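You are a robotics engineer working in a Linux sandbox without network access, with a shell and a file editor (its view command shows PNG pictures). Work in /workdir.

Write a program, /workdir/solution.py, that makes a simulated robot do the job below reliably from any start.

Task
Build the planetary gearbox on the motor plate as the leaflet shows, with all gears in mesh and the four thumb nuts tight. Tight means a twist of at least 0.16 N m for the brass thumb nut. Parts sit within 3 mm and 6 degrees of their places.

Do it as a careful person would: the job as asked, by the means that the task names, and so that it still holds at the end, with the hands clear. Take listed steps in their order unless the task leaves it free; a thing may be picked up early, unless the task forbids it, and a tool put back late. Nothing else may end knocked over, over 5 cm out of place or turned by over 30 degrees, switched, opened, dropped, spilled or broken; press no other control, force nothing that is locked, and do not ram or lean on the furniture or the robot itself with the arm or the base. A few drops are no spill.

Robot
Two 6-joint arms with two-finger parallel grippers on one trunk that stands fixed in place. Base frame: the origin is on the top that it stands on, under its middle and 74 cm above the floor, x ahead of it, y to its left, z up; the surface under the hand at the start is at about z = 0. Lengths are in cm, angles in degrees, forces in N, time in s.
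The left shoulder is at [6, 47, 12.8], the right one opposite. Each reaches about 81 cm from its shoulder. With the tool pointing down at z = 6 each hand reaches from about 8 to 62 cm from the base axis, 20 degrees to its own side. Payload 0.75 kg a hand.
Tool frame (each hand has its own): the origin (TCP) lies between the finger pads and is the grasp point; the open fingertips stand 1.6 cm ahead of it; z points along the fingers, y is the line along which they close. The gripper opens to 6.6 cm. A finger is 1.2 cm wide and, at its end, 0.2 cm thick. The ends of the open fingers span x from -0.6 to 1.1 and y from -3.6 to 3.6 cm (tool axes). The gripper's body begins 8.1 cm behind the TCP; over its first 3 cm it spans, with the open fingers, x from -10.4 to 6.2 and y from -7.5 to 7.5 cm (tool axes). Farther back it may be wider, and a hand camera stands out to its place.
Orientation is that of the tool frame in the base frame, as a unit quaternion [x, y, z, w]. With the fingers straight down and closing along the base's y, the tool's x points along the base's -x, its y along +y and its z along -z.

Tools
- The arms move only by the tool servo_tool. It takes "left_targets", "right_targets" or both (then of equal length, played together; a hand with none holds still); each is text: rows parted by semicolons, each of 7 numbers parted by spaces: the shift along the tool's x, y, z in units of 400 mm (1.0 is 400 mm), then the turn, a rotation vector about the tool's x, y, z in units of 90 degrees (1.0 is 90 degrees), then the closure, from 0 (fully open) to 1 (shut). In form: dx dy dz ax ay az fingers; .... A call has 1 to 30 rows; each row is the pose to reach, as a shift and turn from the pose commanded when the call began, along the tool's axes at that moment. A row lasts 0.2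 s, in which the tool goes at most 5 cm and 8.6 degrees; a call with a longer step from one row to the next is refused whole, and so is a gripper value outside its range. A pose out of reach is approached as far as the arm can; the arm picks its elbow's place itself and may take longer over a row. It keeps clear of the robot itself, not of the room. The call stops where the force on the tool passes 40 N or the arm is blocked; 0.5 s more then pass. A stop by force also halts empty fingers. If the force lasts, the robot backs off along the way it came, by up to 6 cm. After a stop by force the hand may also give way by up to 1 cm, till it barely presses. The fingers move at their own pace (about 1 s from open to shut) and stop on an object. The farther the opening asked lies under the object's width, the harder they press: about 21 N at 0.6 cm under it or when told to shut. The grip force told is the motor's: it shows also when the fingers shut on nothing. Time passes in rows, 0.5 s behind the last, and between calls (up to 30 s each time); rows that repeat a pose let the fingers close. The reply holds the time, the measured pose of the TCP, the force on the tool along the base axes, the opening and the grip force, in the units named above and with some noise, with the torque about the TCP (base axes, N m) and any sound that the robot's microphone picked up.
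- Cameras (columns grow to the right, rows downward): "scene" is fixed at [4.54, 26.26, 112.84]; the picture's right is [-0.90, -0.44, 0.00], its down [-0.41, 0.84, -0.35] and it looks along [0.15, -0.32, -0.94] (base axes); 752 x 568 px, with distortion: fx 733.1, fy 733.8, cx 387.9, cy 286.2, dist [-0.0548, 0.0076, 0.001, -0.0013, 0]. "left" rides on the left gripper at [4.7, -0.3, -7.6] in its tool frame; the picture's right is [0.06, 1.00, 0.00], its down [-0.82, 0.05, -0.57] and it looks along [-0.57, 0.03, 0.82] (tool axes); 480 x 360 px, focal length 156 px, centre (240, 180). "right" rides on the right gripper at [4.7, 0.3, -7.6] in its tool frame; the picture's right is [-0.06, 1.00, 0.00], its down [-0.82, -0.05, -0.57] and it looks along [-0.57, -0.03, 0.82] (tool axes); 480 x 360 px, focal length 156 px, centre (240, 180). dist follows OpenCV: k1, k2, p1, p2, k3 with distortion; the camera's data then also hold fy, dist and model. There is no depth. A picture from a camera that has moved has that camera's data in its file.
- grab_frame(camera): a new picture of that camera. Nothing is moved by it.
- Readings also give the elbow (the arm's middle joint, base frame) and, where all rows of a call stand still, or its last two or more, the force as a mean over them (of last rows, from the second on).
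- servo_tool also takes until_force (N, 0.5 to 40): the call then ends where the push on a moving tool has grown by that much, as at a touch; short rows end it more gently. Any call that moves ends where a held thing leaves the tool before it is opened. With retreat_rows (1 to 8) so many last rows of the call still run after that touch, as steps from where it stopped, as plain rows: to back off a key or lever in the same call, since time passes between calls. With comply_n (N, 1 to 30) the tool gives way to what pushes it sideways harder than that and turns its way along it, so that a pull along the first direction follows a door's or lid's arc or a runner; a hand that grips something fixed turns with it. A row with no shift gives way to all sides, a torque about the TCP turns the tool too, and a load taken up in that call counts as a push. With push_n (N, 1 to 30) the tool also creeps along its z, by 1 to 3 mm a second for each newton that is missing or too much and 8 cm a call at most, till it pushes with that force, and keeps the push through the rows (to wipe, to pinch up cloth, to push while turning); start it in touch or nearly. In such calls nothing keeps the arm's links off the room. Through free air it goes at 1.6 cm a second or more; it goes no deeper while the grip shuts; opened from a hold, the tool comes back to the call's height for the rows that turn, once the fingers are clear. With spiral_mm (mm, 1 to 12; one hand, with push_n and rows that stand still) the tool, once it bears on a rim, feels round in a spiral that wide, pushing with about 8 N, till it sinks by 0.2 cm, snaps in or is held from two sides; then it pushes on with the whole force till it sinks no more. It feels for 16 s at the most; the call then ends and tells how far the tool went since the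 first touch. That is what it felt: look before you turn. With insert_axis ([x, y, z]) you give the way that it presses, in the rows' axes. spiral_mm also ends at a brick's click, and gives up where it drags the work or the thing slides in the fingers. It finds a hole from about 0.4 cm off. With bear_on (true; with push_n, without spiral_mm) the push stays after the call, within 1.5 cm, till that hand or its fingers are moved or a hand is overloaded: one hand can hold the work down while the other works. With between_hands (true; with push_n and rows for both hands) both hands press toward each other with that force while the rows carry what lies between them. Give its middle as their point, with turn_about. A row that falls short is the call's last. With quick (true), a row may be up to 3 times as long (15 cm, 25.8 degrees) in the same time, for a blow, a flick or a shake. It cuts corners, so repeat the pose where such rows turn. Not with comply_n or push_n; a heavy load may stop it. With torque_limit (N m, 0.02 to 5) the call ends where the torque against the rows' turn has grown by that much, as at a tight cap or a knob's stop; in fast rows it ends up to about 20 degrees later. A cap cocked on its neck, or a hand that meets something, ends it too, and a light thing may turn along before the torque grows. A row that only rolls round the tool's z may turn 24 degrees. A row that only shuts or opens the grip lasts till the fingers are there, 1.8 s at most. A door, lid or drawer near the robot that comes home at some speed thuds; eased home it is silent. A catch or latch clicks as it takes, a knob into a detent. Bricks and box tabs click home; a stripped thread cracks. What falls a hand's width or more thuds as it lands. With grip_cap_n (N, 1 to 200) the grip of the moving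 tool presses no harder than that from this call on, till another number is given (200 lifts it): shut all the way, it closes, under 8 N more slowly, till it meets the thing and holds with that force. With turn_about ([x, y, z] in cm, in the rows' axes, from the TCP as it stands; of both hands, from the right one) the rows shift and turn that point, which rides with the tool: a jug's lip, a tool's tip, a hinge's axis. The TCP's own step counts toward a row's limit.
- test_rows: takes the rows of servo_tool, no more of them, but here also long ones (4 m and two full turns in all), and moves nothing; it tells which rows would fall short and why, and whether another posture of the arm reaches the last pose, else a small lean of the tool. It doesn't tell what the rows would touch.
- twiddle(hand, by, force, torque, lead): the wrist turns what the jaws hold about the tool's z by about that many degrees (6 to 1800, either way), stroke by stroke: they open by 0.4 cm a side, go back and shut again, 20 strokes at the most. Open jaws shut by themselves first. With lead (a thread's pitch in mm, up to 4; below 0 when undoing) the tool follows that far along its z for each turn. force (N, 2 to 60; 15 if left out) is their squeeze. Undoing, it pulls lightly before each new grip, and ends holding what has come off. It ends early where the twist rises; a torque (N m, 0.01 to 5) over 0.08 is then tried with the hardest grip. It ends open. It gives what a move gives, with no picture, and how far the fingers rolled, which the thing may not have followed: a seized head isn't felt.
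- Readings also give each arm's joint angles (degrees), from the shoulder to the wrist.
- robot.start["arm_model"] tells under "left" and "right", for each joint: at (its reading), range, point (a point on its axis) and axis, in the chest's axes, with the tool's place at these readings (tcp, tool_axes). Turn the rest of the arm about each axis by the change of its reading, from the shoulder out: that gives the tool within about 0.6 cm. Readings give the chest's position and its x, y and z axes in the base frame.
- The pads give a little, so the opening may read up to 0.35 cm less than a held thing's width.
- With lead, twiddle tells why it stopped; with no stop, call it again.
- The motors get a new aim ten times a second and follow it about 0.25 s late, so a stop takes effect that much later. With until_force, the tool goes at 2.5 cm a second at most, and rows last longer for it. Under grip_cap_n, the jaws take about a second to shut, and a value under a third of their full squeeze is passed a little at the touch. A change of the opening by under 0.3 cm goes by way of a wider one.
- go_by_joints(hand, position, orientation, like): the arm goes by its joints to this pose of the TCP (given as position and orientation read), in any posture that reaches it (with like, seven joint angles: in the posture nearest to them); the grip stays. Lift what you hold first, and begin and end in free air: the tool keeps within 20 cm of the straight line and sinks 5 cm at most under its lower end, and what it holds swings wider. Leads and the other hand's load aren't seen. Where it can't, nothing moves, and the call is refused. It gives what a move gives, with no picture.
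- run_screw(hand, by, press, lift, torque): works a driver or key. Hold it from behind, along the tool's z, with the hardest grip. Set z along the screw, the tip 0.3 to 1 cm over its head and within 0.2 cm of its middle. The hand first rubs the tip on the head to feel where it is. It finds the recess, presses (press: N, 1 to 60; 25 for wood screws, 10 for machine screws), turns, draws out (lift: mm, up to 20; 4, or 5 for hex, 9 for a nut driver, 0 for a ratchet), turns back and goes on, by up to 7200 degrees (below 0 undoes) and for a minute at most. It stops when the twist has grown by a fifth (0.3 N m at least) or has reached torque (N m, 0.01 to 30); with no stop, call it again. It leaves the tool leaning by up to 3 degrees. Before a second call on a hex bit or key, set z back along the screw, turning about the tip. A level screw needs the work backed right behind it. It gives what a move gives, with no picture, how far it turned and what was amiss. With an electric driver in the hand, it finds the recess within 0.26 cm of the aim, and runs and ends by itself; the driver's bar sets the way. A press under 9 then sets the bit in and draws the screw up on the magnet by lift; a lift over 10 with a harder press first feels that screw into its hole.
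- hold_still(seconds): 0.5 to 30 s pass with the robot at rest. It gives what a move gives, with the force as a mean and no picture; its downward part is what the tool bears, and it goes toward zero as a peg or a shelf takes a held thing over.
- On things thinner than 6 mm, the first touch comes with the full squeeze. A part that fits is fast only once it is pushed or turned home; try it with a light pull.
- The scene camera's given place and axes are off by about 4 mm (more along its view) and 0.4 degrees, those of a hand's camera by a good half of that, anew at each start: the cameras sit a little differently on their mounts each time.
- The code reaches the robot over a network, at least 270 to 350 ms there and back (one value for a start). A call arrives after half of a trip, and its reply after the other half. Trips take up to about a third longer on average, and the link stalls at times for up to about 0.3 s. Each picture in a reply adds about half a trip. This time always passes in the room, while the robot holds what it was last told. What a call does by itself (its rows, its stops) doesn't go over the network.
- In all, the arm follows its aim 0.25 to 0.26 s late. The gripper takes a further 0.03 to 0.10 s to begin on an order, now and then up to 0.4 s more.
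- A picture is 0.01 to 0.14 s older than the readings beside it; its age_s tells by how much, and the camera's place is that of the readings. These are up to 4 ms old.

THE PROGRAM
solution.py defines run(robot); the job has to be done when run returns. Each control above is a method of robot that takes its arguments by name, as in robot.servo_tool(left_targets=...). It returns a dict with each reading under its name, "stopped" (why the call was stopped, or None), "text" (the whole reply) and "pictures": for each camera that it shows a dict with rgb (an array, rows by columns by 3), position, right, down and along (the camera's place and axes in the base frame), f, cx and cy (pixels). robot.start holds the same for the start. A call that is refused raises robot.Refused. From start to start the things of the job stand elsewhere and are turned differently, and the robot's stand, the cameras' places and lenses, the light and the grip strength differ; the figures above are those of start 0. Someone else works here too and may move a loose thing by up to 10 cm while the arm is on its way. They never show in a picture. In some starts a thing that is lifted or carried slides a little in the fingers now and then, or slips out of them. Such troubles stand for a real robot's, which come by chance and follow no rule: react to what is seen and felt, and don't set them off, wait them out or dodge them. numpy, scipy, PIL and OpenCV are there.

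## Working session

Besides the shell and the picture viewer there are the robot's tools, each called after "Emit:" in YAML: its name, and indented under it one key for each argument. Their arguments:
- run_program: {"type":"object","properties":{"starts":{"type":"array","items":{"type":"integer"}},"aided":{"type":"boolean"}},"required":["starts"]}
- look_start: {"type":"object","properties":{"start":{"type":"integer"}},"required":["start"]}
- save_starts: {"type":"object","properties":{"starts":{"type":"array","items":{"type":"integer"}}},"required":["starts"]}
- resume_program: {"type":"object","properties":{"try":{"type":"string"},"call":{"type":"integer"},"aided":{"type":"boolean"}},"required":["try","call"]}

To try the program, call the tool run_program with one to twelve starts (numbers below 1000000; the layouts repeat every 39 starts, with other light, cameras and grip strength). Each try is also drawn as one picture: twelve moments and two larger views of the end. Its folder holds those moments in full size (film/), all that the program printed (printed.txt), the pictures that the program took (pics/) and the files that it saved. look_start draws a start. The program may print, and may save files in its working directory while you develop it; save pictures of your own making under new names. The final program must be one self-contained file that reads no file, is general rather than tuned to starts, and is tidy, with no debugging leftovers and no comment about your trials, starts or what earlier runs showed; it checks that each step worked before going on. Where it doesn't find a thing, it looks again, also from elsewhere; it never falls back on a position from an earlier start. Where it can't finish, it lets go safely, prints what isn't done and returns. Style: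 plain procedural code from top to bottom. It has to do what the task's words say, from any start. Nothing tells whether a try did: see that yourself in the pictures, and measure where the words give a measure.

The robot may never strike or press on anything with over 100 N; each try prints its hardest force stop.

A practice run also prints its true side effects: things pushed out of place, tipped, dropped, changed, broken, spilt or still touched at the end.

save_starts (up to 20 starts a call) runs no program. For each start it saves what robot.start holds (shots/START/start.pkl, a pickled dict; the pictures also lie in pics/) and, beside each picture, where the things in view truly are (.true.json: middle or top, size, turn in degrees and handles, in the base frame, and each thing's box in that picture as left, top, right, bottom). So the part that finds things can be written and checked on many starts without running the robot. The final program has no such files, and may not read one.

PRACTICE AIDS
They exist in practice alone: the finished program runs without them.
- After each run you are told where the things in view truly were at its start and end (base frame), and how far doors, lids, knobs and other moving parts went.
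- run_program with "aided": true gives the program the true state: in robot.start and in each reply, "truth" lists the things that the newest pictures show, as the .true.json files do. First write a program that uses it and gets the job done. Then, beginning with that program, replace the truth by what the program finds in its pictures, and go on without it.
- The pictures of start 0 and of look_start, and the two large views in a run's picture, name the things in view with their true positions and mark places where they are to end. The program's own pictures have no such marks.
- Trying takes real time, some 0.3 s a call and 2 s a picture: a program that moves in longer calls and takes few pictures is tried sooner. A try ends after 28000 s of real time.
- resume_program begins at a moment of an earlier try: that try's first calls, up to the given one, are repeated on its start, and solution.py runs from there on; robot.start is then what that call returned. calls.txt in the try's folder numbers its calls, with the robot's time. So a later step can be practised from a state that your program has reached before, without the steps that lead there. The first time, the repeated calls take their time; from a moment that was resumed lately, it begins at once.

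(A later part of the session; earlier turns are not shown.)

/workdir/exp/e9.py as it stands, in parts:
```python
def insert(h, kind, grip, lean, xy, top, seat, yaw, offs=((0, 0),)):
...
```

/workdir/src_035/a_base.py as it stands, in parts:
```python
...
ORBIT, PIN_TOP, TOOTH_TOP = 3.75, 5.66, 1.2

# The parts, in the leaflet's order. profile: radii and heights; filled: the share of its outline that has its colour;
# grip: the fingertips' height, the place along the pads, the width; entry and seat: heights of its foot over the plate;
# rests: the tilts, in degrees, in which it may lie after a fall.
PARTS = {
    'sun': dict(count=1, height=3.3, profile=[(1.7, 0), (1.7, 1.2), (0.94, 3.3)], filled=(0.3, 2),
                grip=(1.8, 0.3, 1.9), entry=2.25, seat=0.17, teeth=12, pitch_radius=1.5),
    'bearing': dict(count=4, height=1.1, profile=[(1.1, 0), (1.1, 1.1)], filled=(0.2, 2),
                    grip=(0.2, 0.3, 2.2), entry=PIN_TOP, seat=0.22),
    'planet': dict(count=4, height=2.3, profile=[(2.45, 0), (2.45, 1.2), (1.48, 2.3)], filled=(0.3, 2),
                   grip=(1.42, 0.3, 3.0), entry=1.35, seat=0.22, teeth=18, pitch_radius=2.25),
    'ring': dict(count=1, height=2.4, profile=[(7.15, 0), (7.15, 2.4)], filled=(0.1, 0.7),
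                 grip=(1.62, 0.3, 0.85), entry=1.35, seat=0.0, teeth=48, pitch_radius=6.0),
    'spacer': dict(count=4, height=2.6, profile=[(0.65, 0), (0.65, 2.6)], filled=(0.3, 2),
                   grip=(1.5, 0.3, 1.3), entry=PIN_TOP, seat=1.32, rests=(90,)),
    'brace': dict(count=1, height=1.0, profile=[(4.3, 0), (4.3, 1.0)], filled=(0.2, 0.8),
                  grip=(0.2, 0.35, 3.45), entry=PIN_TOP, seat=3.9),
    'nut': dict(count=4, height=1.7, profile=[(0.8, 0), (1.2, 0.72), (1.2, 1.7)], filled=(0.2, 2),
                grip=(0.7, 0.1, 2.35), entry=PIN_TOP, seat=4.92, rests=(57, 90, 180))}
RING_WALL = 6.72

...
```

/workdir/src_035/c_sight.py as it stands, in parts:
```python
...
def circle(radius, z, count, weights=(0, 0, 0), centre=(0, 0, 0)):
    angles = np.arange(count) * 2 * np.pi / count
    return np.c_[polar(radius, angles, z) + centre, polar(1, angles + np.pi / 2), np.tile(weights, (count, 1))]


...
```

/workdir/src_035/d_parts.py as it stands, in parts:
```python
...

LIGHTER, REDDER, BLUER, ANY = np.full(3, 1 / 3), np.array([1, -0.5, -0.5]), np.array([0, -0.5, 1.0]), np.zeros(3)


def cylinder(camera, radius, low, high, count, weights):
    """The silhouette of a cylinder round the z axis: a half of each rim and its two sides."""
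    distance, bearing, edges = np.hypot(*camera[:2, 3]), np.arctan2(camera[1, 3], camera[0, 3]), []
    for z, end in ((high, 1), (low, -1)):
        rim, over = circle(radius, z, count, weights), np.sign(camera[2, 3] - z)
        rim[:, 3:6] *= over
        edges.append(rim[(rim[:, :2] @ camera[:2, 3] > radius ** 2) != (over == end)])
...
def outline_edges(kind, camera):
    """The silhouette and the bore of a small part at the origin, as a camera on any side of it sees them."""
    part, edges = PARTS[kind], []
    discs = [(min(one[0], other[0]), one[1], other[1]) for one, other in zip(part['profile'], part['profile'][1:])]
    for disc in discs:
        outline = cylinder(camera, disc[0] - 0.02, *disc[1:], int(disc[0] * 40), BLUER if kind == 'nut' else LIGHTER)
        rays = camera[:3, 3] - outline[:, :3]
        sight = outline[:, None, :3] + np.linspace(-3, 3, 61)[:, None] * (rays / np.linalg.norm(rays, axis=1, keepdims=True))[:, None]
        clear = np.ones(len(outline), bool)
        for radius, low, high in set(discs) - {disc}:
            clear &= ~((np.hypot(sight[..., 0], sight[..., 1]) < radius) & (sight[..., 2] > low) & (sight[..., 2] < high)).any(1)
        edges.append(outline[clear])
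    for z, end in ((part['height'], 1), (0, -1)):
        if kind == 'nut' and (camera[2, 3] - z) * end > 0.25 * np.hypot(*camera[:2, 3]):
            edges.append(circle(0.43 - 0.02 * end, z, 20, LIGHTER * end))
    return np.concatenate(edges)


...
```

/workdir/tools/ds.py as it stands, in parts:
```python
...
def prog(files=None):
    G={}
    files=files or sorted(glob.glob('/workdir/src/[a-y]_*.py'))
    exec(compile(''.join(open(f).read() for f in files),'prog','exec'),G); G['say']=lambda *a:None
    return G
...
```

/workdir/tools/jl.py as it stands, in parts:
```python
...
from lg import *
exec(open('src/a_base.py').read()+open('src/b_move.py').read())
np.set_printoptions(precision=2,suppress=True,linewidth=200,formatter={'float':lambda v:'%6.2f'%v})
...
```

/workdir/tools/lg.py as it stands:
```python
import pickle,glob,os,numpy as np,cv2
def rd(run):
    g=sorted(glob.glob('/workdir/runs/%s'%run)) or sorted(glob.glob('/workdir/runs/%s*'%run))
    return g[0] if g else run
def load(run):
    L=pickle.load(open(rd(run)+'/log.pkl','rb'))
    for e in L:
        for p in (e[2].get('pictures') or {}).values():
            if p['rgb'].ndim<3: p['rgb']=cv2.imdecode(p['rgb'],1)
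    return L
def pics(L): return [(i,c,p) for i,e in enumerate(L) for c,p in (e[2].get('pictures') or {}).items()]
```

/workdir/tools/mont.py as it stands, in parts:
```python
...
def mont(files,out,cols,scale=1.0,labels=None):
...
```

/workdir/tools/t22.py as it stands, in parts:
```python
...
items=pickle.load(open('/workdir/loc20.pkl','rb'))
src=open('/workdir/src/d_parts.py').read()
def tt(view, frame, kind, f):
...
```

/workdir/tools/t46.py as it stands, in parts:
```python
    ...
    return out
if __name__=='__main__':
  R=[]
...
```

```bash
cd /workdir && ls src exp | tr '\n' ' ' && python tools/pv.py 036 037 && python - <<'E'
import pickle,numpy as np
D=pickle.load(open('pv.pkl','rb'))
for i,it in enumerate(D):
    pl=it['job']['plate']
    if it['where']=='P':
        T=[t for t in it['truth'] if t['centre'][2]>5]
        if T: print(i,it['run'][2:],it['kind'],it['n'],[(np.round(np.array(t['centre'])-[*it['plate_true'][:2],5.75],1).tolist(),t['tilt']) for t in T])
print([(i,it['kind'],[t['tilt'] for t in it['truth'] if t['tilt']>20]) for i,it in enumerate(D) if it['where']=='T' and any(t['tilt']>20 for t in it['truth'])])
E
```

```text
exp: d1.py dropper.py e1.py e10.py e11.py e2.py e3.py e4.py e5.py e6.py e7.py e8.py e9.py full.py lib.py nut1.py nut2.py nut3.py nut4.py nut5.py old_e_survey.py probe.py  src: a_base.py b_move.py c_sight.py d_parts.py devlib.py e_survey.py f_plan.py g_start.py h_job.py z_dev.py 98
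1 6_start0 spacer 2 [([-0.1, 4.7, 1.5], 117)]
2 6_start0 spacer 3 [([-0.1, 4.7, 1.5], 117), ([-0.5, 1.7, 2.8], 0)]
3 6_start1 nut 1 [([0.1, 5.1, 1.7], 123)]
4 6_start1 nut 2 [([-4.7, 0.2, 1.5], 18), ([0.1, 5.1, 1.7], 122)]
5 6_start1 nut 3 [([-4.7, 0.1, 1.5], 18), ([1.7, -0.2, 5.8], 179), ([0.1, 5.1, 1.7], 122)]
10 6_start2 bearing 1 [([-5.0, -1.7, 1.2], 90)]
11 6_start2 bearing 2 [([-6.0, -1.6, 0.7], 180)]
12 6_start2 bearing 3 [([-6.0, -1.6, 0.7], 180), ([-1.6, 4.4, 0.7], 180)]
27 6_start7 bearing 3 [([-6.3, -3.8, 0.7], 0)]
32 7_start10 spacer 1 [([-1.6, -0.1, 2.4], 70)]
33 7_start10 spacer 2 [([-4.4, 0.0, 1.5], 144), ([-1.6, -0.1, 2.4], 70)]
34 7_start10 spacer 3 [([-4.7, -0.4, 1.5], 137), ([-1.6, -0.1, 2.4], 70), ([-4.7, 0.8, 2.0], 90)]
36 7_start12 spacer 2 [([-2.8, -0.2, 2.8], 62)]
37 7_start12 spacer 3 [([-2.8, -0.2, 2.8], 62)]
43 7_start14 spacer 3 [([4.7, 0.1, 1.7], 72)]
49 7_start15 planet 3 [([3.3, -2.4, 5.2], 57)]
52 7_start16 sun 1 [([0.0, 0.0, 3.6], 26)]
61 7_start17 spacer 1 [([-0.9, 1.2, 2.0], 90)]
62 7_start17 spacer 2 [([-0.9, 1.2, 2.0], 90), ([-2.0, -1.0, 3.2], 86)]
63 7_start17 spacer 3 [([-1.5, 5.5, 2.3], 32), ([-0.9, 1.2, 2.0], 90), ([-2.0, -1.0, 3.2], 86)]
74 7_start4 bearing 1 [([0.1, -5.0, 0.7], 0)]
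75 7_start4 bearing 2 [([0.1, -5.0, 0.7], 0), ([-5.1, -6.3, 0.7], 180)]
76 7_start4 bearing 3 [([0.1, -5.0, 0.7], 0), ([-5.1, -6.3, 0.7], 180), ([-5.4, -3.3, 0.7], 0)]
81 7_start5 sun 1 [([0.0, 0.0, 3.4], 32)]
91 7_start8 nut 3 [([0.0, -4.8, 1.5], 99)]
[(9, 'planet', [180]), (19, 'planet', [180]), (20, 'planet', [180]), (21, 'planet', [180]), (22, 'planet', [180]), (45, 'planet', [180]), (47, 'planet', [180, 180]), (48, 'planet', [180, 180]), (50, 'planet', [57, 180, 180]), (51, 'planet', [57, 180, 180]), (55, 'planet', [43]), (56, 'planet', [43]), (57, 'bearing', [180]), (58, 'bearing', [180, 180]), (59, 'bearing', [180, 90, 180]), (60, 'bearing', [180, 90, 180, 180]), (65, 'sun', [108]), (67, 'planet', [180]), (68, 'planet', [180]), (69, 'planet', [180]), (72, 'bearing', [180]), (73, 'bearing', [180, 90]), (77, 'planet', [180]), (78, 'planet', [180]), (79, 'planet', [180, 180]), (80, 'planet', [180, 180]), (82, 'planet', [180]), (83, 'planet', [180, 180]), (84, 'planet', [180, 180]), (85, 'bearing', [90]), (86, 'bearing', [90, 90]), (87, 'bearing', [180, 90, 90]), (88, 'bearing', [90, 90, 180, 90]), (94, 'planet', [42]), (96, 'planet', [43, 180]), (97, 'planet', [43, 180])]
```

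```bash
cd /workdir && cat > tools/pvl.py <<'E'
"""views of the drop dataset"""
import sys; sys.path.insert(0,'/workdir/tools')
from ds import *
D=pickle.load(open('/workdir/pv.pkl','rb'))
END={'036_start3':([28.5,5],[[33.5,4.7,7.4],[33.5,6.5,8.4]]),'037_start8':([33.5,5],[[33.5,.2,7.2],[35.9,5.2,7.9],[38.1,5.1,7.2]]),'037_start13':([33.5,0],[[33.6,4.8,7.8],[28.7,-.1,7.4]])}
def load_item(G,it):
    G['JOB'].clear(); G['JOB'].update(it['job']); V=[]
    for arms,p in zip(it['arms'],it['pics']):
        for h in G['HANDS']: G['ARM'][h].update(arms[h])
        p=dict(p,rgb=cv2.imdecode(p['rgb'],1)); h=it['hand']
        if it['where']=='P':
            G['look']=lambda hand: G['make_view'](hand,p); G['ARM'][h]['held']=None
            v=G['see_plate'](h)
        else: v=G['make_view'](h,p)
        v['rgb']=p['rgb']; V.append(v)
    return V
def on_plate(it):
    c=np.array([*(np.round(np.array(it['plate_true'][:2])/.5)*.5 if it['kind']!='sun' else np.round((it['job']['plate'][:2]-[3.5,0])/5)*5+[3.5,0]),5.75])
    T=[(np.array(t['centre'])-c,t['tilt']) for t in it['truth'] if t['centre'][2]>5]
    if it['run'] in END: T=[(np.array(t)-[*END[it['run']][0],5.75],-1) for t in END[it['run']][1]]
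    return T
E
cat > tools/pvm.py <<'E'
from pvl import *
G=prog(); ims=[];lab=[]
for i in map(int,sys.argv[1:]):
    it=D[i]; V=load_item(G,it)
    for k in (0,2,4):
        v=V[k]; c=G['project'](v,v['camera'],np.array([0,0,2.])).round()
        m=np.nan_to_num(G['mask_of'](v,it['kind']))
        a=cv2.getRectSubPix(v['rgb'],(160,160),tuple(map(float,c)))[...,::-1]; b=cv2.getRectSubPix(np.uint8(m*255),(160,160),tuple(map(float,c)))
        ims+=[a,np.dstack([b]*3)]; lab+=['%d %s'%(i,it['kind']),'']
mont(ims,'/workdir/view/a.png',6,1.55,lab)
E
rm -f view/a.png; cd tools; python pvm.py 32 43 63 5 76 49
```

```text
(no output)
```

View /workdir/view/a.png

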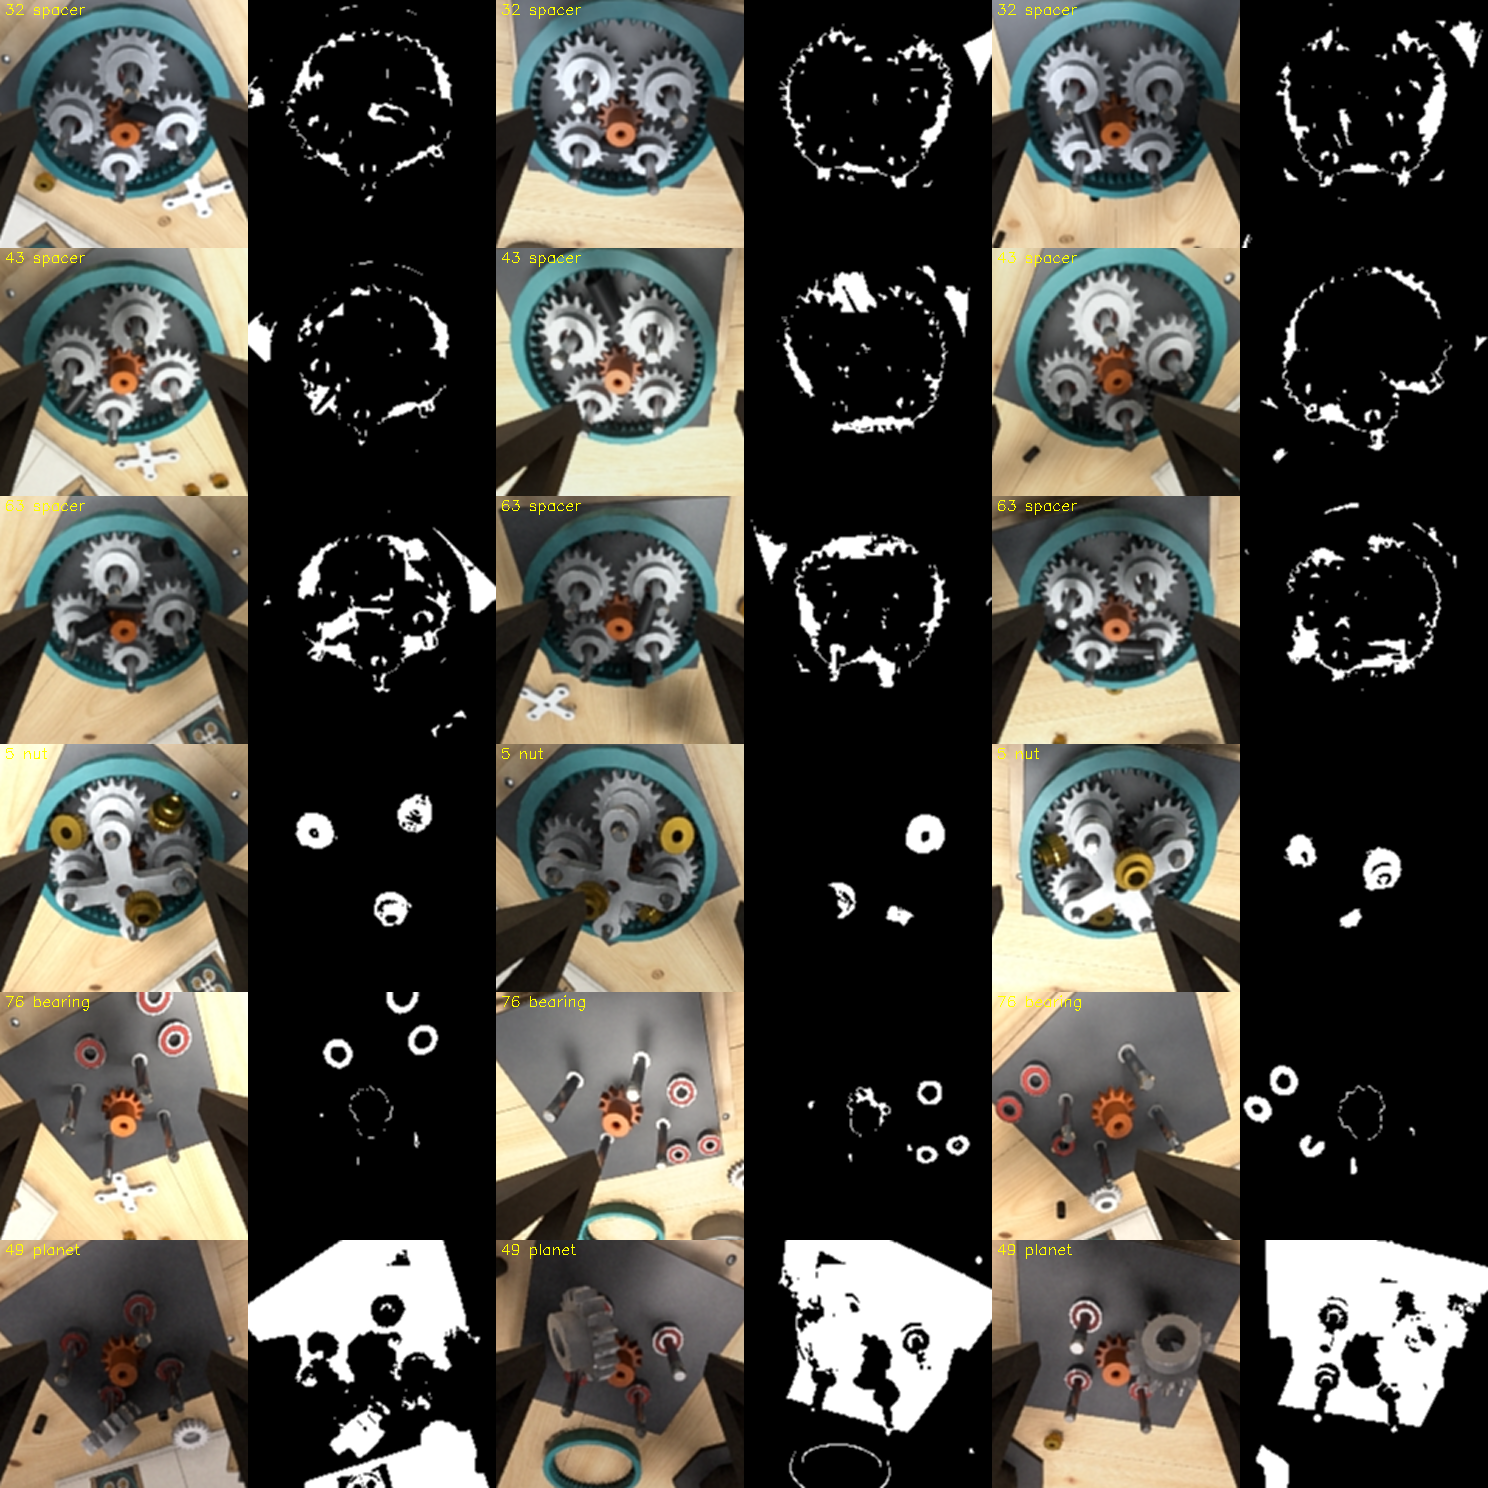

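```bash
cd /workdir/tools && cat > pvt.py <<'E'
from pvl import *
import re
def table_items():
    out=[]
    for i,it in enumerate(D):
        if it['where']!='T': continue
        m=[l for l in open('/workdir/runs/%s/trace.txt'%it['run']) if re.match(r' *%d TVIEW hover'%it['calls'][-1],l)]
        if m:
            c,t=eval(m[0][m[0].index('(['):]); out.append((i,it,np.array(c),t))
    return out
if __name__=='__main__':
    G=prog(); ims=[];lab=[]; n={}
    for i,it,c,t in table_items():
        key=(it['kind'],t); n[key]=n.get(key,0)+1
        if (t in(180,90,108) and key!=('bearing',180) and n[key]<=4) or (key==('planet',0) and n[key]<=3):
            V=load_item(G,it)
            for v in V[-2:]:
                p=G['project'](v,v['camera'],c); ims.append(cv2.getRectSubPix(v['rgb'],(110,110),tuple(map(float,p)))[...,::-1]); lab.append('%d %s %d'%(i,it['kind'],t))
    print(n); mont(ims,'/workdir/view/a.png',6,2.2,lab)
E
rm -f ../view/a.png; python pvt.py
```

```text
{('planet', 0): 19, ('planet', 180): 12, ('bearing', 0): 4, ('planet', 43): 2, ('bearing', 180): 4, ('bearing', 90): 6, ('sun', 108): 1, ('planet', 42): 1}
```

View /workdir/view/a.png

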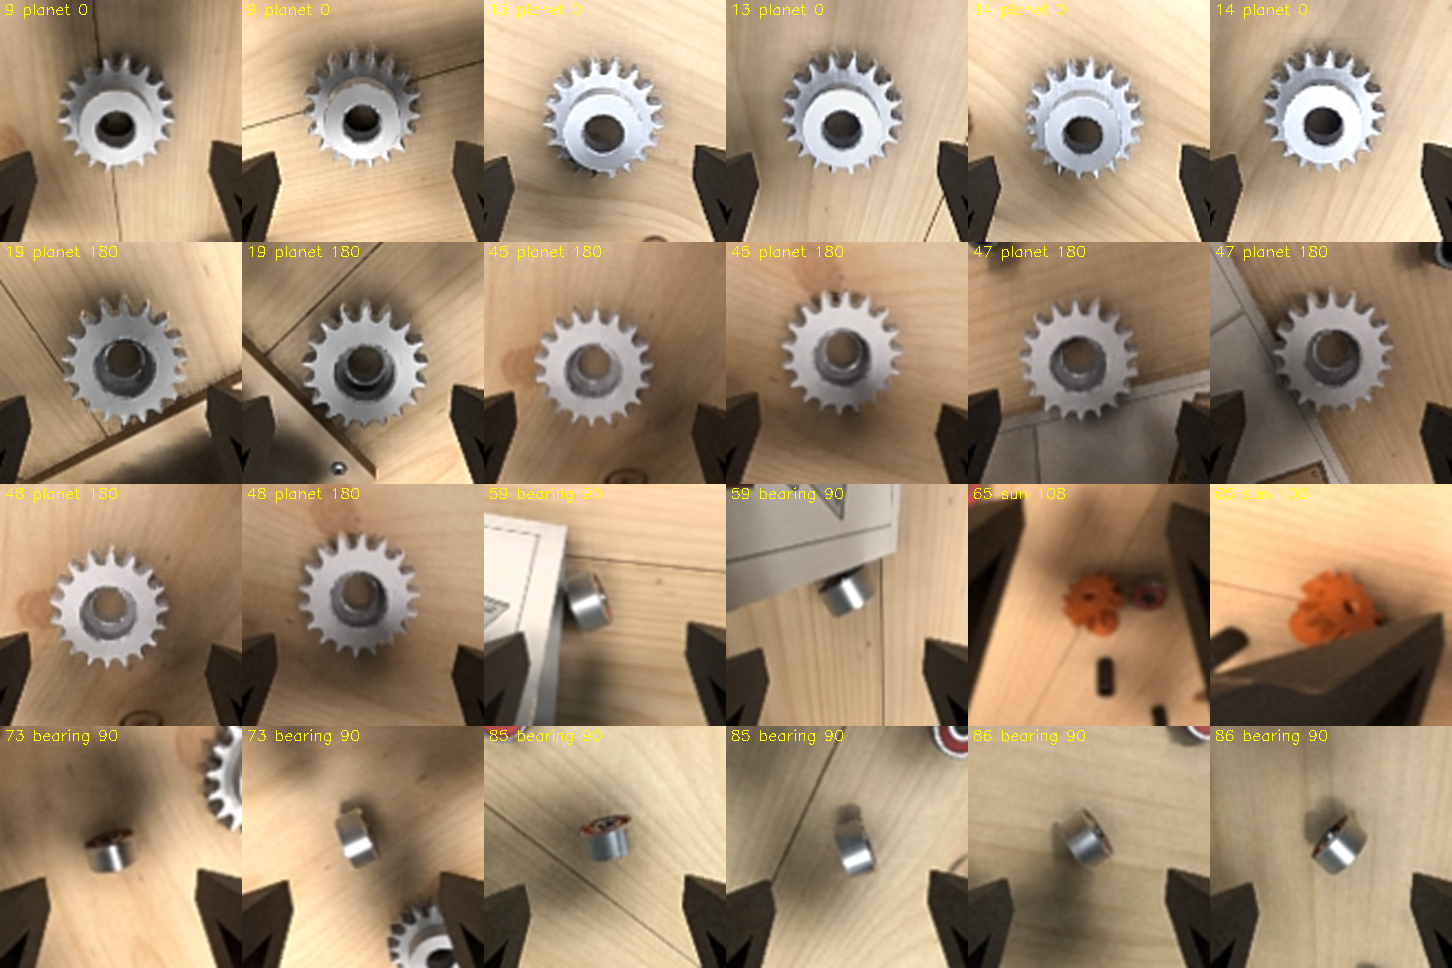

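```bash
cd /workdir && python - <<'E'
p='src/a_base.py'; s=open(p).read()
old=s[s.index("# The parts, in the leaflet's order."):s.index("RING_WALL =")]
new='''# The parts, in the leaflet's order. profile: radii and heights; filled: the share of its outline that has its colour;
# grip: the fingertips' height, the place along the pads, the width; entry and seat: heights of its foot over the plate;
# rests: the tilts, in degrees, in which it may lie after a fall; waist: the height and width at which it is then taken.
PARTS = {
    'sun': dict(count=1, height=3.3, profile=[(1.7, 0), (1.7, 1.2), (0.94, 3.3)], filled=(0.3, 2),
                grip=(1.8, 0.3, 1.9), entry=2.25, seat=0.17, teeth=12, pitch_radius=1.5, rests=(108,), waist=(2.4, 1.9)),
    'bearing': dict(count=4, height=1.1, profile=[(1.1, 0), (1.1, 1.1)], filled=(0.2, 2),
                    grip=(0.2, 0.3, 2.2), entry=PIN_TOP, seat=0.22, rests=(90,), waist=(0.6, 2.2)),
    'planet': dict(count=4, height=2.3, profile=[(2.45, 0), (2.45, 1.2), (1.48, 2.3)], filled=(0.3, 2),
                   grip=(1.42, 0.3, 3.0), entry=1.35, seat=0.22, teeth=18, pitch_radius=2.25, rests=(90, 180), waist=(0.6, 4.9)),
    'ring': dict(count=1, height=2.4, profile=[(7.15, 0), (7.15, 2.4)], filled=(0.1, 0.7),
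                 grip=(1.62, 0.3, 0.85), entry=1.35, seat=0.0, teeth=48, pitch_radius=6.0),
    'spacer': dict(count=4, height=2.6, profile=[(0.65, 0), (0.65, 2.6)], filled=(0.3, 2),
                   grip=(1.5, 0.3, 1.3), entry=PIN_TOP, seat=1.32, rests=(90,), waist=(1.55, 1.3)),
    'brace': dict(count=1, height=1.0, profile=[(4.3, 0), (4.3, 1.0)], filled=(0.2, 0.8),
                  grip=(0.2, 0.35, 3.45), entry=PIN_TOP, seat=3.9),
    'nut': dict(count=4, height=1.7, profile=[(0.8, 0), (1.2, 0.72), (1.2, 1.7)], filled=(0.2, 2),
                grip=(0.7, 0.1, 2.35), entry=PIN_TOP, seat=4.92, rests=(57, 90, 180), waist=(1.1, 2.35))}
'''
open(p,'w').write(s.replace(old,new))
p='src/d_parts.py'; s=open(p).read()
s=s.replace('''np.array([0, -0.5, 1.0]), np.zeros(3)
''','''np.array([0, -0.5, 1.0]), np.zeros(3)

# For a part in any pose: how its surroundings differ from it in colour, and the circles on its top and on its foot.
LOOKS = {'sun': (np.array([-0.7, 0.3, 0.7]), [(0.26, LIGHTER)], [(0.26, LIGHTER)]),
         'bearing': (ANY, [(0.912, -REDDER), (0.6, REDDER)], [(0.912, -REDDER), (0.6, REDDER)]),
         'planet': (np.array([0.7, 0, -1]), [(0.75, LIGHTER), (1.48, ANY)], [(1.12, LIGHTER)] * 2),
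         'spacer': (LIGHTER, [], []),
         'nut': (BLUER, [(0.41, LIGHTER)], [(0.45, LIGHTER)])}
''')
s=s.replace('''    """The silhouette and the bore of a small part at the origin, as a camera on any side of it sees them."""
    part, edges = PARTS[kind], []''','''    """The silhouette and the nearer face of a part at the origin, as a camera on any side of it sees them."""
    part, (tint, top, foot), edges = PARTS[kind], LOOKS[kind], []''')
s=s.replace("int(disc[0] * 40), BLUER if kind == 'nut' else LIGHTER)","int(min(disc[0], 1.2) * 40), tint)")
s=s.replace('''    for z, end in ((part['height'], 1), (0, -1)):
        if kind == 'nut' and (camera[2, 3] - z) * end > 0.25 * np.hypot(*camera[:2, 3]):
            edges.append(circle(0.43 - 0.02 * end, z, 20, LIGHTER * end))
''','''    for z, end, face in ((part['height'], 1, top), (0, -1, foot)):
        if (camera[2, 3] - z) * end > 0.25 * np.hypot(*camera[:2, 3]):
            edges += [circle(radius, z, 20, weights * end) for radius, weights in face]
''')
open(p,'w').write(s)
E
cd tools; cat > pvf.py <<'E'
from pvt import *
G=prog(); msg=[]; G['say']=lambda *a: msg.append(a)
rng=np.random.default_rng(0)
for i,it,c,t in table_items():
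    if len(sys.argv)>1 and it['kind']!=sys.argv[1]: continue
    V=load_item(G,it); out=''
    for v in V[-2:]:
        f=G['fallen_pose'](v,it['kind'],np.r_[c[:2]+rng.normal(0,.2,2)+[.3,0],0,0])
        ok=(round(f[0]/G['DEG']) if f else 0)==(0 if (it['kind'],t)==('bearing',180) else t)
        out+=' | %s %s w%s'%('ok ' if ok else 'BAD',' '.join(msg[-1][1]),msg[-1][2])
    print(i,it['kind'][:3],t,out)
E
python pvf.py | sort -k2,3 | cut -c1-175
```

```text
23 bea 0  | ok  0: 1.37 0.68 90: 1.23 0.61 w1.0 | ok  0: 1.54 0.73 90: 1.32 0.64 w1.0
24 bea 0  | ok  0: 1.54 0.80 90: 1.07 0.59 w0.96 | ok  0: 1.40 0.65 90: 1.26 0.57 w0.89
70 bea 0  | ok  0: 1.40 0.79 90: 1.28 0.70 w1.0 | ok  0: 1.70 0.88 90: 1.35 0.59 w1.0
71 bea 0  | ok  0: 1.18 0.67 90: 0.88 0.56 w1.0 | ok  0: 1.59 0.94 90: 0.94 0.55 w1.0
57 bea 180  | ok  0: 1.45 0.76 90: 1.00 0.52 w1.0 | ok  0: 1.77 0.90 90: 1.31 0.61 w1.0
58 bea 180  | ok  0: 1.68 0.90 90: 0.95 0.46 w1.0 | ok  0: 1.47 0.73 90: 1.27 0.70 w1.0
60 bea 180  | ok  0: 1.51 0.71 90: 1.14 0.52 w1.0 | ok  0: 1.49 0.75 90: 1.18 0.54 w1.0
72 bea 180  | ok  0: 1.43 0.73 90: 1.26 0.61 w0.91 | ok  0: 1.60 0.83 90: 1.46 0.68 w0.88
59 bea 90  | BAD 0: 0.60 0.19 90: 1.22 0.59 w0.83 | BAD 0: 0.60 0.24 90: 1.13 0.54 w0.46
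73 bea 90  | BAD 0: 0.74 0.39 90: 0.83 0.38 w1.0 | BAD 0: 0.65 0.29 90: 1.20 0.61 w1.0
85 bea 90  | BAD 0: 0.56 0.26 90: 0.66 0.31 w0.9 | ok  0: 0.49 0.19 90: 1.39 0.75 w1.0
86 bea 90  | ok  0: 0.67 0.32 90: 1.43 0.88 w1.0 | ok  0: 0.60 0.25 90: 1.68 0.93 w1.0
87 bea 90  | ok  0: 0.72 0.34 90: 1.43 0.86 w1.0 | ok  0: 0.60 0.24 90: 1.70 0.95 w1.0
88 bea 90  | BAD 0: 0.61 0.28 90: 0.83 0.45 w1.0 | ok  0: 0.63 0.29 90: 1.41 0.75 w1.0
13 pla 0  | ok  0: 1.09 0.51 90: 0.56 0.30 180: 0.29 0.19 w1.0 | ok  0: 1.07 0.52 90: 0.48 0.26 180: 0.38 0.22 w1.0
14 pla 0  | ok  0: 1.16 0.57 90: 0.38 0.20 180: 0.41 0.22 w1.0 | ok  0: 1.06 0.51 90: 0.44 0.23 180: 0.42 0.23 w1.0
20 pla 0  | ok  0: 0.96 0.46 90: 0.36 0.16 180: 0.34 0.18 w1.0 | ok  0: 0.96 0.46 90: 0.52 0.33 180: 0.38 0.22 w1.0
21 pla 0  | ok  0: 0.15 0.02 90: 0.02 0.00 180: 0.02 0.00 w0.95 | ok  0: 0.17 0.03 90: 0.10 0.08 180: 0.06 0.04 w1.0
22 pla 0  | ok  0: 1.10 0.52 90: 0.47 0.29 180: 0.45 0.25 w0.99 | ok  0: 0.96 0.44 90: 0.48 0.29 180: 0.38 0.20 w1.0
28 pla 0  | ok  0: 1.02 0.54 90: 0.28 0.17 180: 0.26 0.13 w1.0 | ok  0: 0.85 0.40 90: 0.21 0.12 180: 0.34 0.16 w1.0
29 pla 0  | ok  0: 1.10 0.51 90: 0.48 0.29 180: 0.24 0.13 w1.0 | ok  0: 1.16 0.60 90: 0.50 0.31 180: 0.31 0.17 w1.0
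30 pla 0  | ok  0: 0.95 0.47 90: 0.40 0.23 180: 0.31 0.14 w1.0 | ok  0: 1.05 0.50 90: 0.29 0.14 180: 0.35 0.18 w1.0
31 pla 0  | ok  0: 1.05 0.49 90: 0.37 0.20 180: 0.36 0.23 w1.0 | ok  0: 1.10 0.54 90: 0.45 0.28 180: 0.33 0.19 w1.0
53 pla 0  | ok  0: 0.94 0.44 90: 0.39 0.23 180: 0.30 0.15 w1.0 | ok  0: 1.04 0.48 90: 0.43 0.24 180: 0.39 0.17 w1.0
54 pla 0  | ok  0: 1.00 0.45 90: 0.28 0.14 180: 0.46 0.24 w1.0 | ok  0: 1.06 0.48 90: 0.42 0.25 180: 0.37 0.22 w1.0
56 pla 0  | ok  0: 0.95 0.45 90: 0.36 0.20 180: 0.42 0.20 w1.0 | ok  0: 0.92 0.44 90: 0.42 0.24 180: 0.40 0.21 w1.0
66 pla 0  | ok  0: 1.14 0.59 90: 0.42 0.24 180: 0.42 0.18 w1.0 | ok  0: 1.03 0.48 90: 0.29 0.15 180: 0.47 0.26 w1.0
68 pla 0  | ok  0: 1.02 0.48 90: 0.38 0.18 180: 0.40 0.21 w1.0 | ok  0: 1.06 0.50 90: 0.53 0.31 180: 0.40 0.20 w1.0
69 pla 0  | ok  0: 1.02 0.47 90: 0.47 0.25 180: 0.33 0.16 w1.0 | ok  0: 1.06 0.49 90: 0.49 0.27 180: 0.41 0.19 w1.0
78 pla 0  | ok  0: 1.25 0.65 90: 0.52 0.31 180: 0.41 0.24 w1.0 | ok  0: 0.98 0.46 90: 0.38 0.22 180: 0.39 0.24 w1.0
80 pla 0  | ok  0: 0.97 0.46 90: 0.28 0.14 180: 0.54 0.28 w1.0 | ok  0: 0.88 0.41 90: 0.25 0.15 180: 0.45 0.26 w1.0
84 pla 0  | ok  0: 1.20 0.57 90: 0.27 0.14 180: 0.33 0.24 w1.0 | ok  0: 1.19 0.58 90: 0.55 0.30 180: 0.33 0.17 w1.0
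9 pla 0  | ok  0: 0.96 0.43 90: 0.50 0.28 180: 0.41 0.21 w1.0 | ok  0: 0.94 0.44 90: 0.32 0.15 180: 0.37 0.21 w1.0
19 pla 180  | BAD 0: 0.80 0.38 90: 0.51 0.29 180: 0.92 0.45 w1.0 | BAD 0: 0.72 0.30 90: 0.52 0.29 180: 0.83 0.38 w0.98
45 pla 180  | BAD 0: 0.81 0.37 90: 0.63 0.37 180: 1.07 0.60 w1.0 | BAD 0: 0.76 0.36 90: 0.45 0.24 180: 0.89 0.44 w1.0
47 pla 180  | BAD 0: 0.65 0.31 90: 0.42 0.26 180: 0.98 0.53 w0.65 | BAD 0: 0.60 0.26 90: 0.45 0.26 180: 0.84 0.44 w0.73
48 pla 180  | BAD 0: 0.80 0.34 90: 0.57 0.31 180: 0.97 0.47 w1.0 | BAD 0: 0.78 0.37 90: 0.42 0.23 180: 0.92 0.47 w1.0
50 pla 180  | BAD 0: 0.61 0.30 90: 0.45 0.25 180: 0.96 0.52 w0.65 | BAD 0: 0.64 0.28 90: 0.40 0.26 180: 0.86 0.46 w0.73
51 pla 180  | BAD 0: 0.82 0.38 90: 0.52 0.26 180: 1.06 0.57 w1.0 | BAD 0: 0.75 0.34 90: 0.53 0.31 180: 0.87 0.42 w1.0
67 pla 180  | BAD 0: 0.63 0.26 90: 0.58 0.32 180: 0.97 0.49 w1.0 | BAD 0: 0.80 0.35 90: 0.52 0.30 180: 0.94 0.47 w1.0
77 pla 180  | BAD 0: 0.82 0.38 90: 0.44 0.23 180: 0.88 0.43 w1.0 | BAD 0: 0.72 0.31 90: 0.43 0.19 180: 0.92 0.45 w1.0
79 pla 180  | BAD 0: 0.75 0.34 90: 0.49 0.27 180: 0.87 0.38 w1.0 | BAD 0: 0.86 0.39 90: 0.66 0.38 180: 0.93 0.49 w0.82
82 pla 180  | BAD 0: 0.73 0.33 90: 0.51 0.25 180: 1.16 0.65 w0.94 | BAD 0: 0.85 0.40 90: 0.56 0.29 180: 0.89 0.45 w1.0
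83 pla 180  | BAD 0: 0.84 0.42 90: 0.50 0.23 180: 1.10 0.59 w0.99 | BAD 0: 0.90 0.40 90: 0.65 0.34 180: 1.07 0.55 w1.0
97 pla 180  | BAD 0: 0.78 0.35 90: 0.55 0.30 180: 0.90 0.45 w1.0 | BAD 0: 0.71 0.28 90: 0.49 0.28 180: 0.80 0.41 w1.0
94 pla 42  | BAD 0: 0.61 0.33 90: 0.61 0.38 180: 0.36 0.23 w0.71 | BAD 0: 0.43 0.17 90: 0.52 0.26 180: 0.31 0.22 w0.75
55 pla 43  | BAD 0: 0.51 0.27 90: 0.68 0.42 180: 0.50 0.35 w0.67 | BAD 0: 0.64 0.36 90: 0.53 0.31 180: 0.63 0.38 w0.82
96 pla 43  | BAD 0: 0.68 0.35 90: 0.60 0.33 180: 0.56 0.33 w0.76 | BAD 0: 0.76 0.40 90: 1.01 0.56 180: 0.48 0.25 w0.78
65 sun 108  | BAD 0: 0.68 0.33 108: 1.00 0.54 w0.96 | BAD 0: 0.69 0.39 108: 0.88 0.53 w0.54
```

```bash
cd /workdir && python - <<'E'
p='src/d_parts.py'; s=open(p).read()
s=s.replace('''    for disc in discs:
        outline =''','''    teeth_show = 'teeth' in part and abs(camera[2, 3]) > 0.7 * np.hypot(*camera[:2, 3])
    for disc in discs[int(teeth_show):]:
        outline =''')
open(p,'w').write(s)
E
cd tools; python pvf.py planet | sort -k2,3 | cut -c1-150 | grep -E "BAD|^(9|13|20) "; python pvf.py sun; sed -i "s/'bearing': (ANY,/'bearing': (np.array([1, 0, -0.8]),/" ../src/d_parts.py;  python pvf.py bearing | sort -k2,3
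```

```text
13 pla 0  | ok  0: 1.88 0.95 90: 0.56 0.30 180: 0.58 0.30 w1.0 | ok  0: 1.95 0.97 90: 0.48 0.26 180: 0.44 0.25 w1.0
20 pla 0  | ok  0: 1.79 0.95 90: 0.36 0.16 180: 0.88 0.50 w1.0 | ok  0: 1.84 0.93 90: 0.52 0.33 180: 0.76 0.45 w1.0
9 pla 0  | ok  0: 1.73 0.82 90: 0.50 0.28 180: 0.70 0.40 w1.0 | ok  0: 1.77 0.90 90: 0.32 0.15 180: 0.76 0.40 w1.0
19 pla 180  | BAD 0: 1.02 0.45 90: 0.51 0.29 180: 1.48 0.60 w1.0 | BAD 0: 1.06 0.42 90: 0.52 0.29 180: 1.31 0.45 w0.98
47 pla 180  | BAD 0: 0.92 0.40 90: 0.46 0.30 180: 1.82 0.95 w0.65 | BAD 0: 1.12 0.55 90: 0.38 0.19 180: 1.79 0.95 w0.73
48 pla 180  | BAD 0: 1.08 0.50 90: 0.69 0.41 180: 1.44 0.60 w1.0 | ok  0: 1.09 0.53 90: 0.49 0.29 180: 1.76 0.90 w1.0
50 pla 180  | BAD 0: 1.11 0.53 90: 0.41 0.20 180: 1.86 1.00 w0.65 | BAD 0: 1.05 0.53 90: 0.48 0.28 180: 1.67 0.85 w0.73
94 pla 42  | BAD 0: 0.58 0.28 90: 0.64 0.41 180: 0.71 0.45 w0.73 | BAD 0: 0.76 0.38 90: 0.47 0.21 180: 0.43 0.30 w0.69
55 pla 43  | BAD 0: 0.65 0.25 90: 0.71 0.45 180: 0.56 0.35 w0.67 | BAD 0: 0.87 0.38 90: 0.49 0.27 180: 0.58 0.30 w0.68
96 pla 43  | BAD 0: 1.08 0.45 90: 0.80 0.49 180: 0.66 0.35 w0.69 | BAD 0: 0.79 0.38 90: 0.95 0.51 180: 0.78 0.45 w0.77
65 sun 108  | ok  0: 1.00 0.62 108: 1.34 0.71 w0.96 | BAD 0: 0.58 0.30 108: 0.99 0.55 w0.68
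23 bea 0  | ok  0: 1.15 0.67 90: 0.52 0.32 w1.0 | ok  0: 1.29 0.77 90: 0.69 0.45 w1.0
24 bea 0  | ok  0: 1.42 0.85 90: 0.59 0.36 w0.96 | ok  0: 0.99 0.51 90: 0.78 0.46 w0.89
70 bea 0  | ok  0: 1.33 0.83 90: 0.62 0.39 w1.0 | ok  0: 1.04 0.64 90: 0.47 0.29 w1.0
71 bea 0  | ok  0: 1.00 0.57 90: 0.45 0.29 w1.0 | ok  0: 0.96 0.54 90: 0.39 0.26 w1.0
57 bea 180  | ok  0: 1.29 0.75 90: 0.55 0.30 w1.0 | ok  0: 1.18 0.70 90: 0.52 0.31 w1.0
58 bea 180  | ok  0: 1.37 0.77 90: 0.59 0.30 w1.0 | ok  0: 1.25 0.71 90: 0.55 0.32 w1.0
60 bea 180  | ok  0: 1.43 0.80 90: 0.62 0.38 w1.0 | ok  0: 1.15 0.67 90: 0.53 0.34 w1.0
72 bea 180  | ok  0: 1.14 0.71 90: 0.64 0.43 w0.89 | ok  0: 0.92 0.57 90: 0.52 0.34 w0.88
59 bea 90  | BAD 0: 0.65 0.35 90: 0.77 0.46 w0.92 | BAD 0: 0.48 0.25 90: 0.85 0.55 w0.46
73 bea 90  | BAD 0: 0.52 0.25 90: 0.75 0.41 w0.97 | BAD 0: 0.40 0.17 90: 0.74 0.50 w1.0
85 bea 90  | BAD 0: 0.48 0.25 90: 0.54 0.32 w0.99 | BAD 0: 0.37 0.18 90: 0.78 0.48 w1.0
86 bea 90  | BAD 0: 0.53 0.28 90: 0.65 0.45 w1.0 | ok  0: 0.44 0.21 90: 1.07 0.71 w1.0
87 bea 90  | BAD 0: 0.51 0.26 90: 0.79 0.54 w1.0 | BAD 0: 0.51 0.25 90: 0.94 0.61 w1.0
88 bea 90  | BAD 0: 0.50 0.26 90: 0.64 0.39 w0.99 | BAD 0: 0.32 0.12 90: 0.96 0.62 w1.0
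```

```bash
cd /workdir && sed -i "s/'bearing': (np.array(\[1, 0, -0.8\]),/'bearing': (ANY,/" src/d_parts.py && sed -n 1,40p tools/loc.py | cut -c1-220; python - <<'E'
import pickle
it=pickle.load(open('/workdir/loc33.pkl','rb')); print(len(it),{k:type(v).__name__ for k,v in it[0].items()})
E
```

```text
import sys,glob,re,pickle,numpy as np,cv2
sys.path.insert(0,'/workdir/tools')
def build(pattern,out):
    items=[]
    for d in sorted(glob.glob('/workdir/runs/'+pattern)):
        L=pickle.load(open(d+'/log.pkl','rb')); kind=None; n=0
        for line in open(d+'/trace.txt'):
            w=line.split()
            if len(w)<2 or not w[0].isdigit(): continue
            if w[1]=='MOVE': kind=w[2]; n=0; mv=line
            if w[1] in('locate','held','seated'):
                i=int(w[0]); e=L[i]
                if e[0]!='grab_frame': continue
                h=e[1]['camera']; nums=[float(x) for x in re.findall(r'-?\d+\.?\d*',line[5:].split('TRUE')[0])]
                items.append(dict(run=d[-12:].split('/')[-1],call=i,what=w[1],kind=kind,n=n,hand=h,pic=e[2]['pictures'][h],arm=e[3][h],plate=e[4],nums=nums,move=mv,truth=e[2].get('truth'))); n+=1
    pickle.dump(items,open(out,'wb')); print(len(items))
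def view(P,it):
    P.ARM[it['hand']].update(it['arm']); P.JOB['plate']=it['plate']
    p=dict(it['pic'],rgb=cv2.imdecode(it['pic']['rgb'],1))
    return P.make_view(it['hand'],p),p['rgb']
if __name__=='__main__': build(sys.argv[1],sys.argv[2])
1583 {'run': 'str', 'call': 'int', 'what': 'str', 'kind': 'str', 'n': 'int', 'hand': 'str', 'pic': 'dict', 'arm': 'dict', 'plate': 'ndarray', 'nums': 'list', 'move': 'str', 'truth': 'list'}
```

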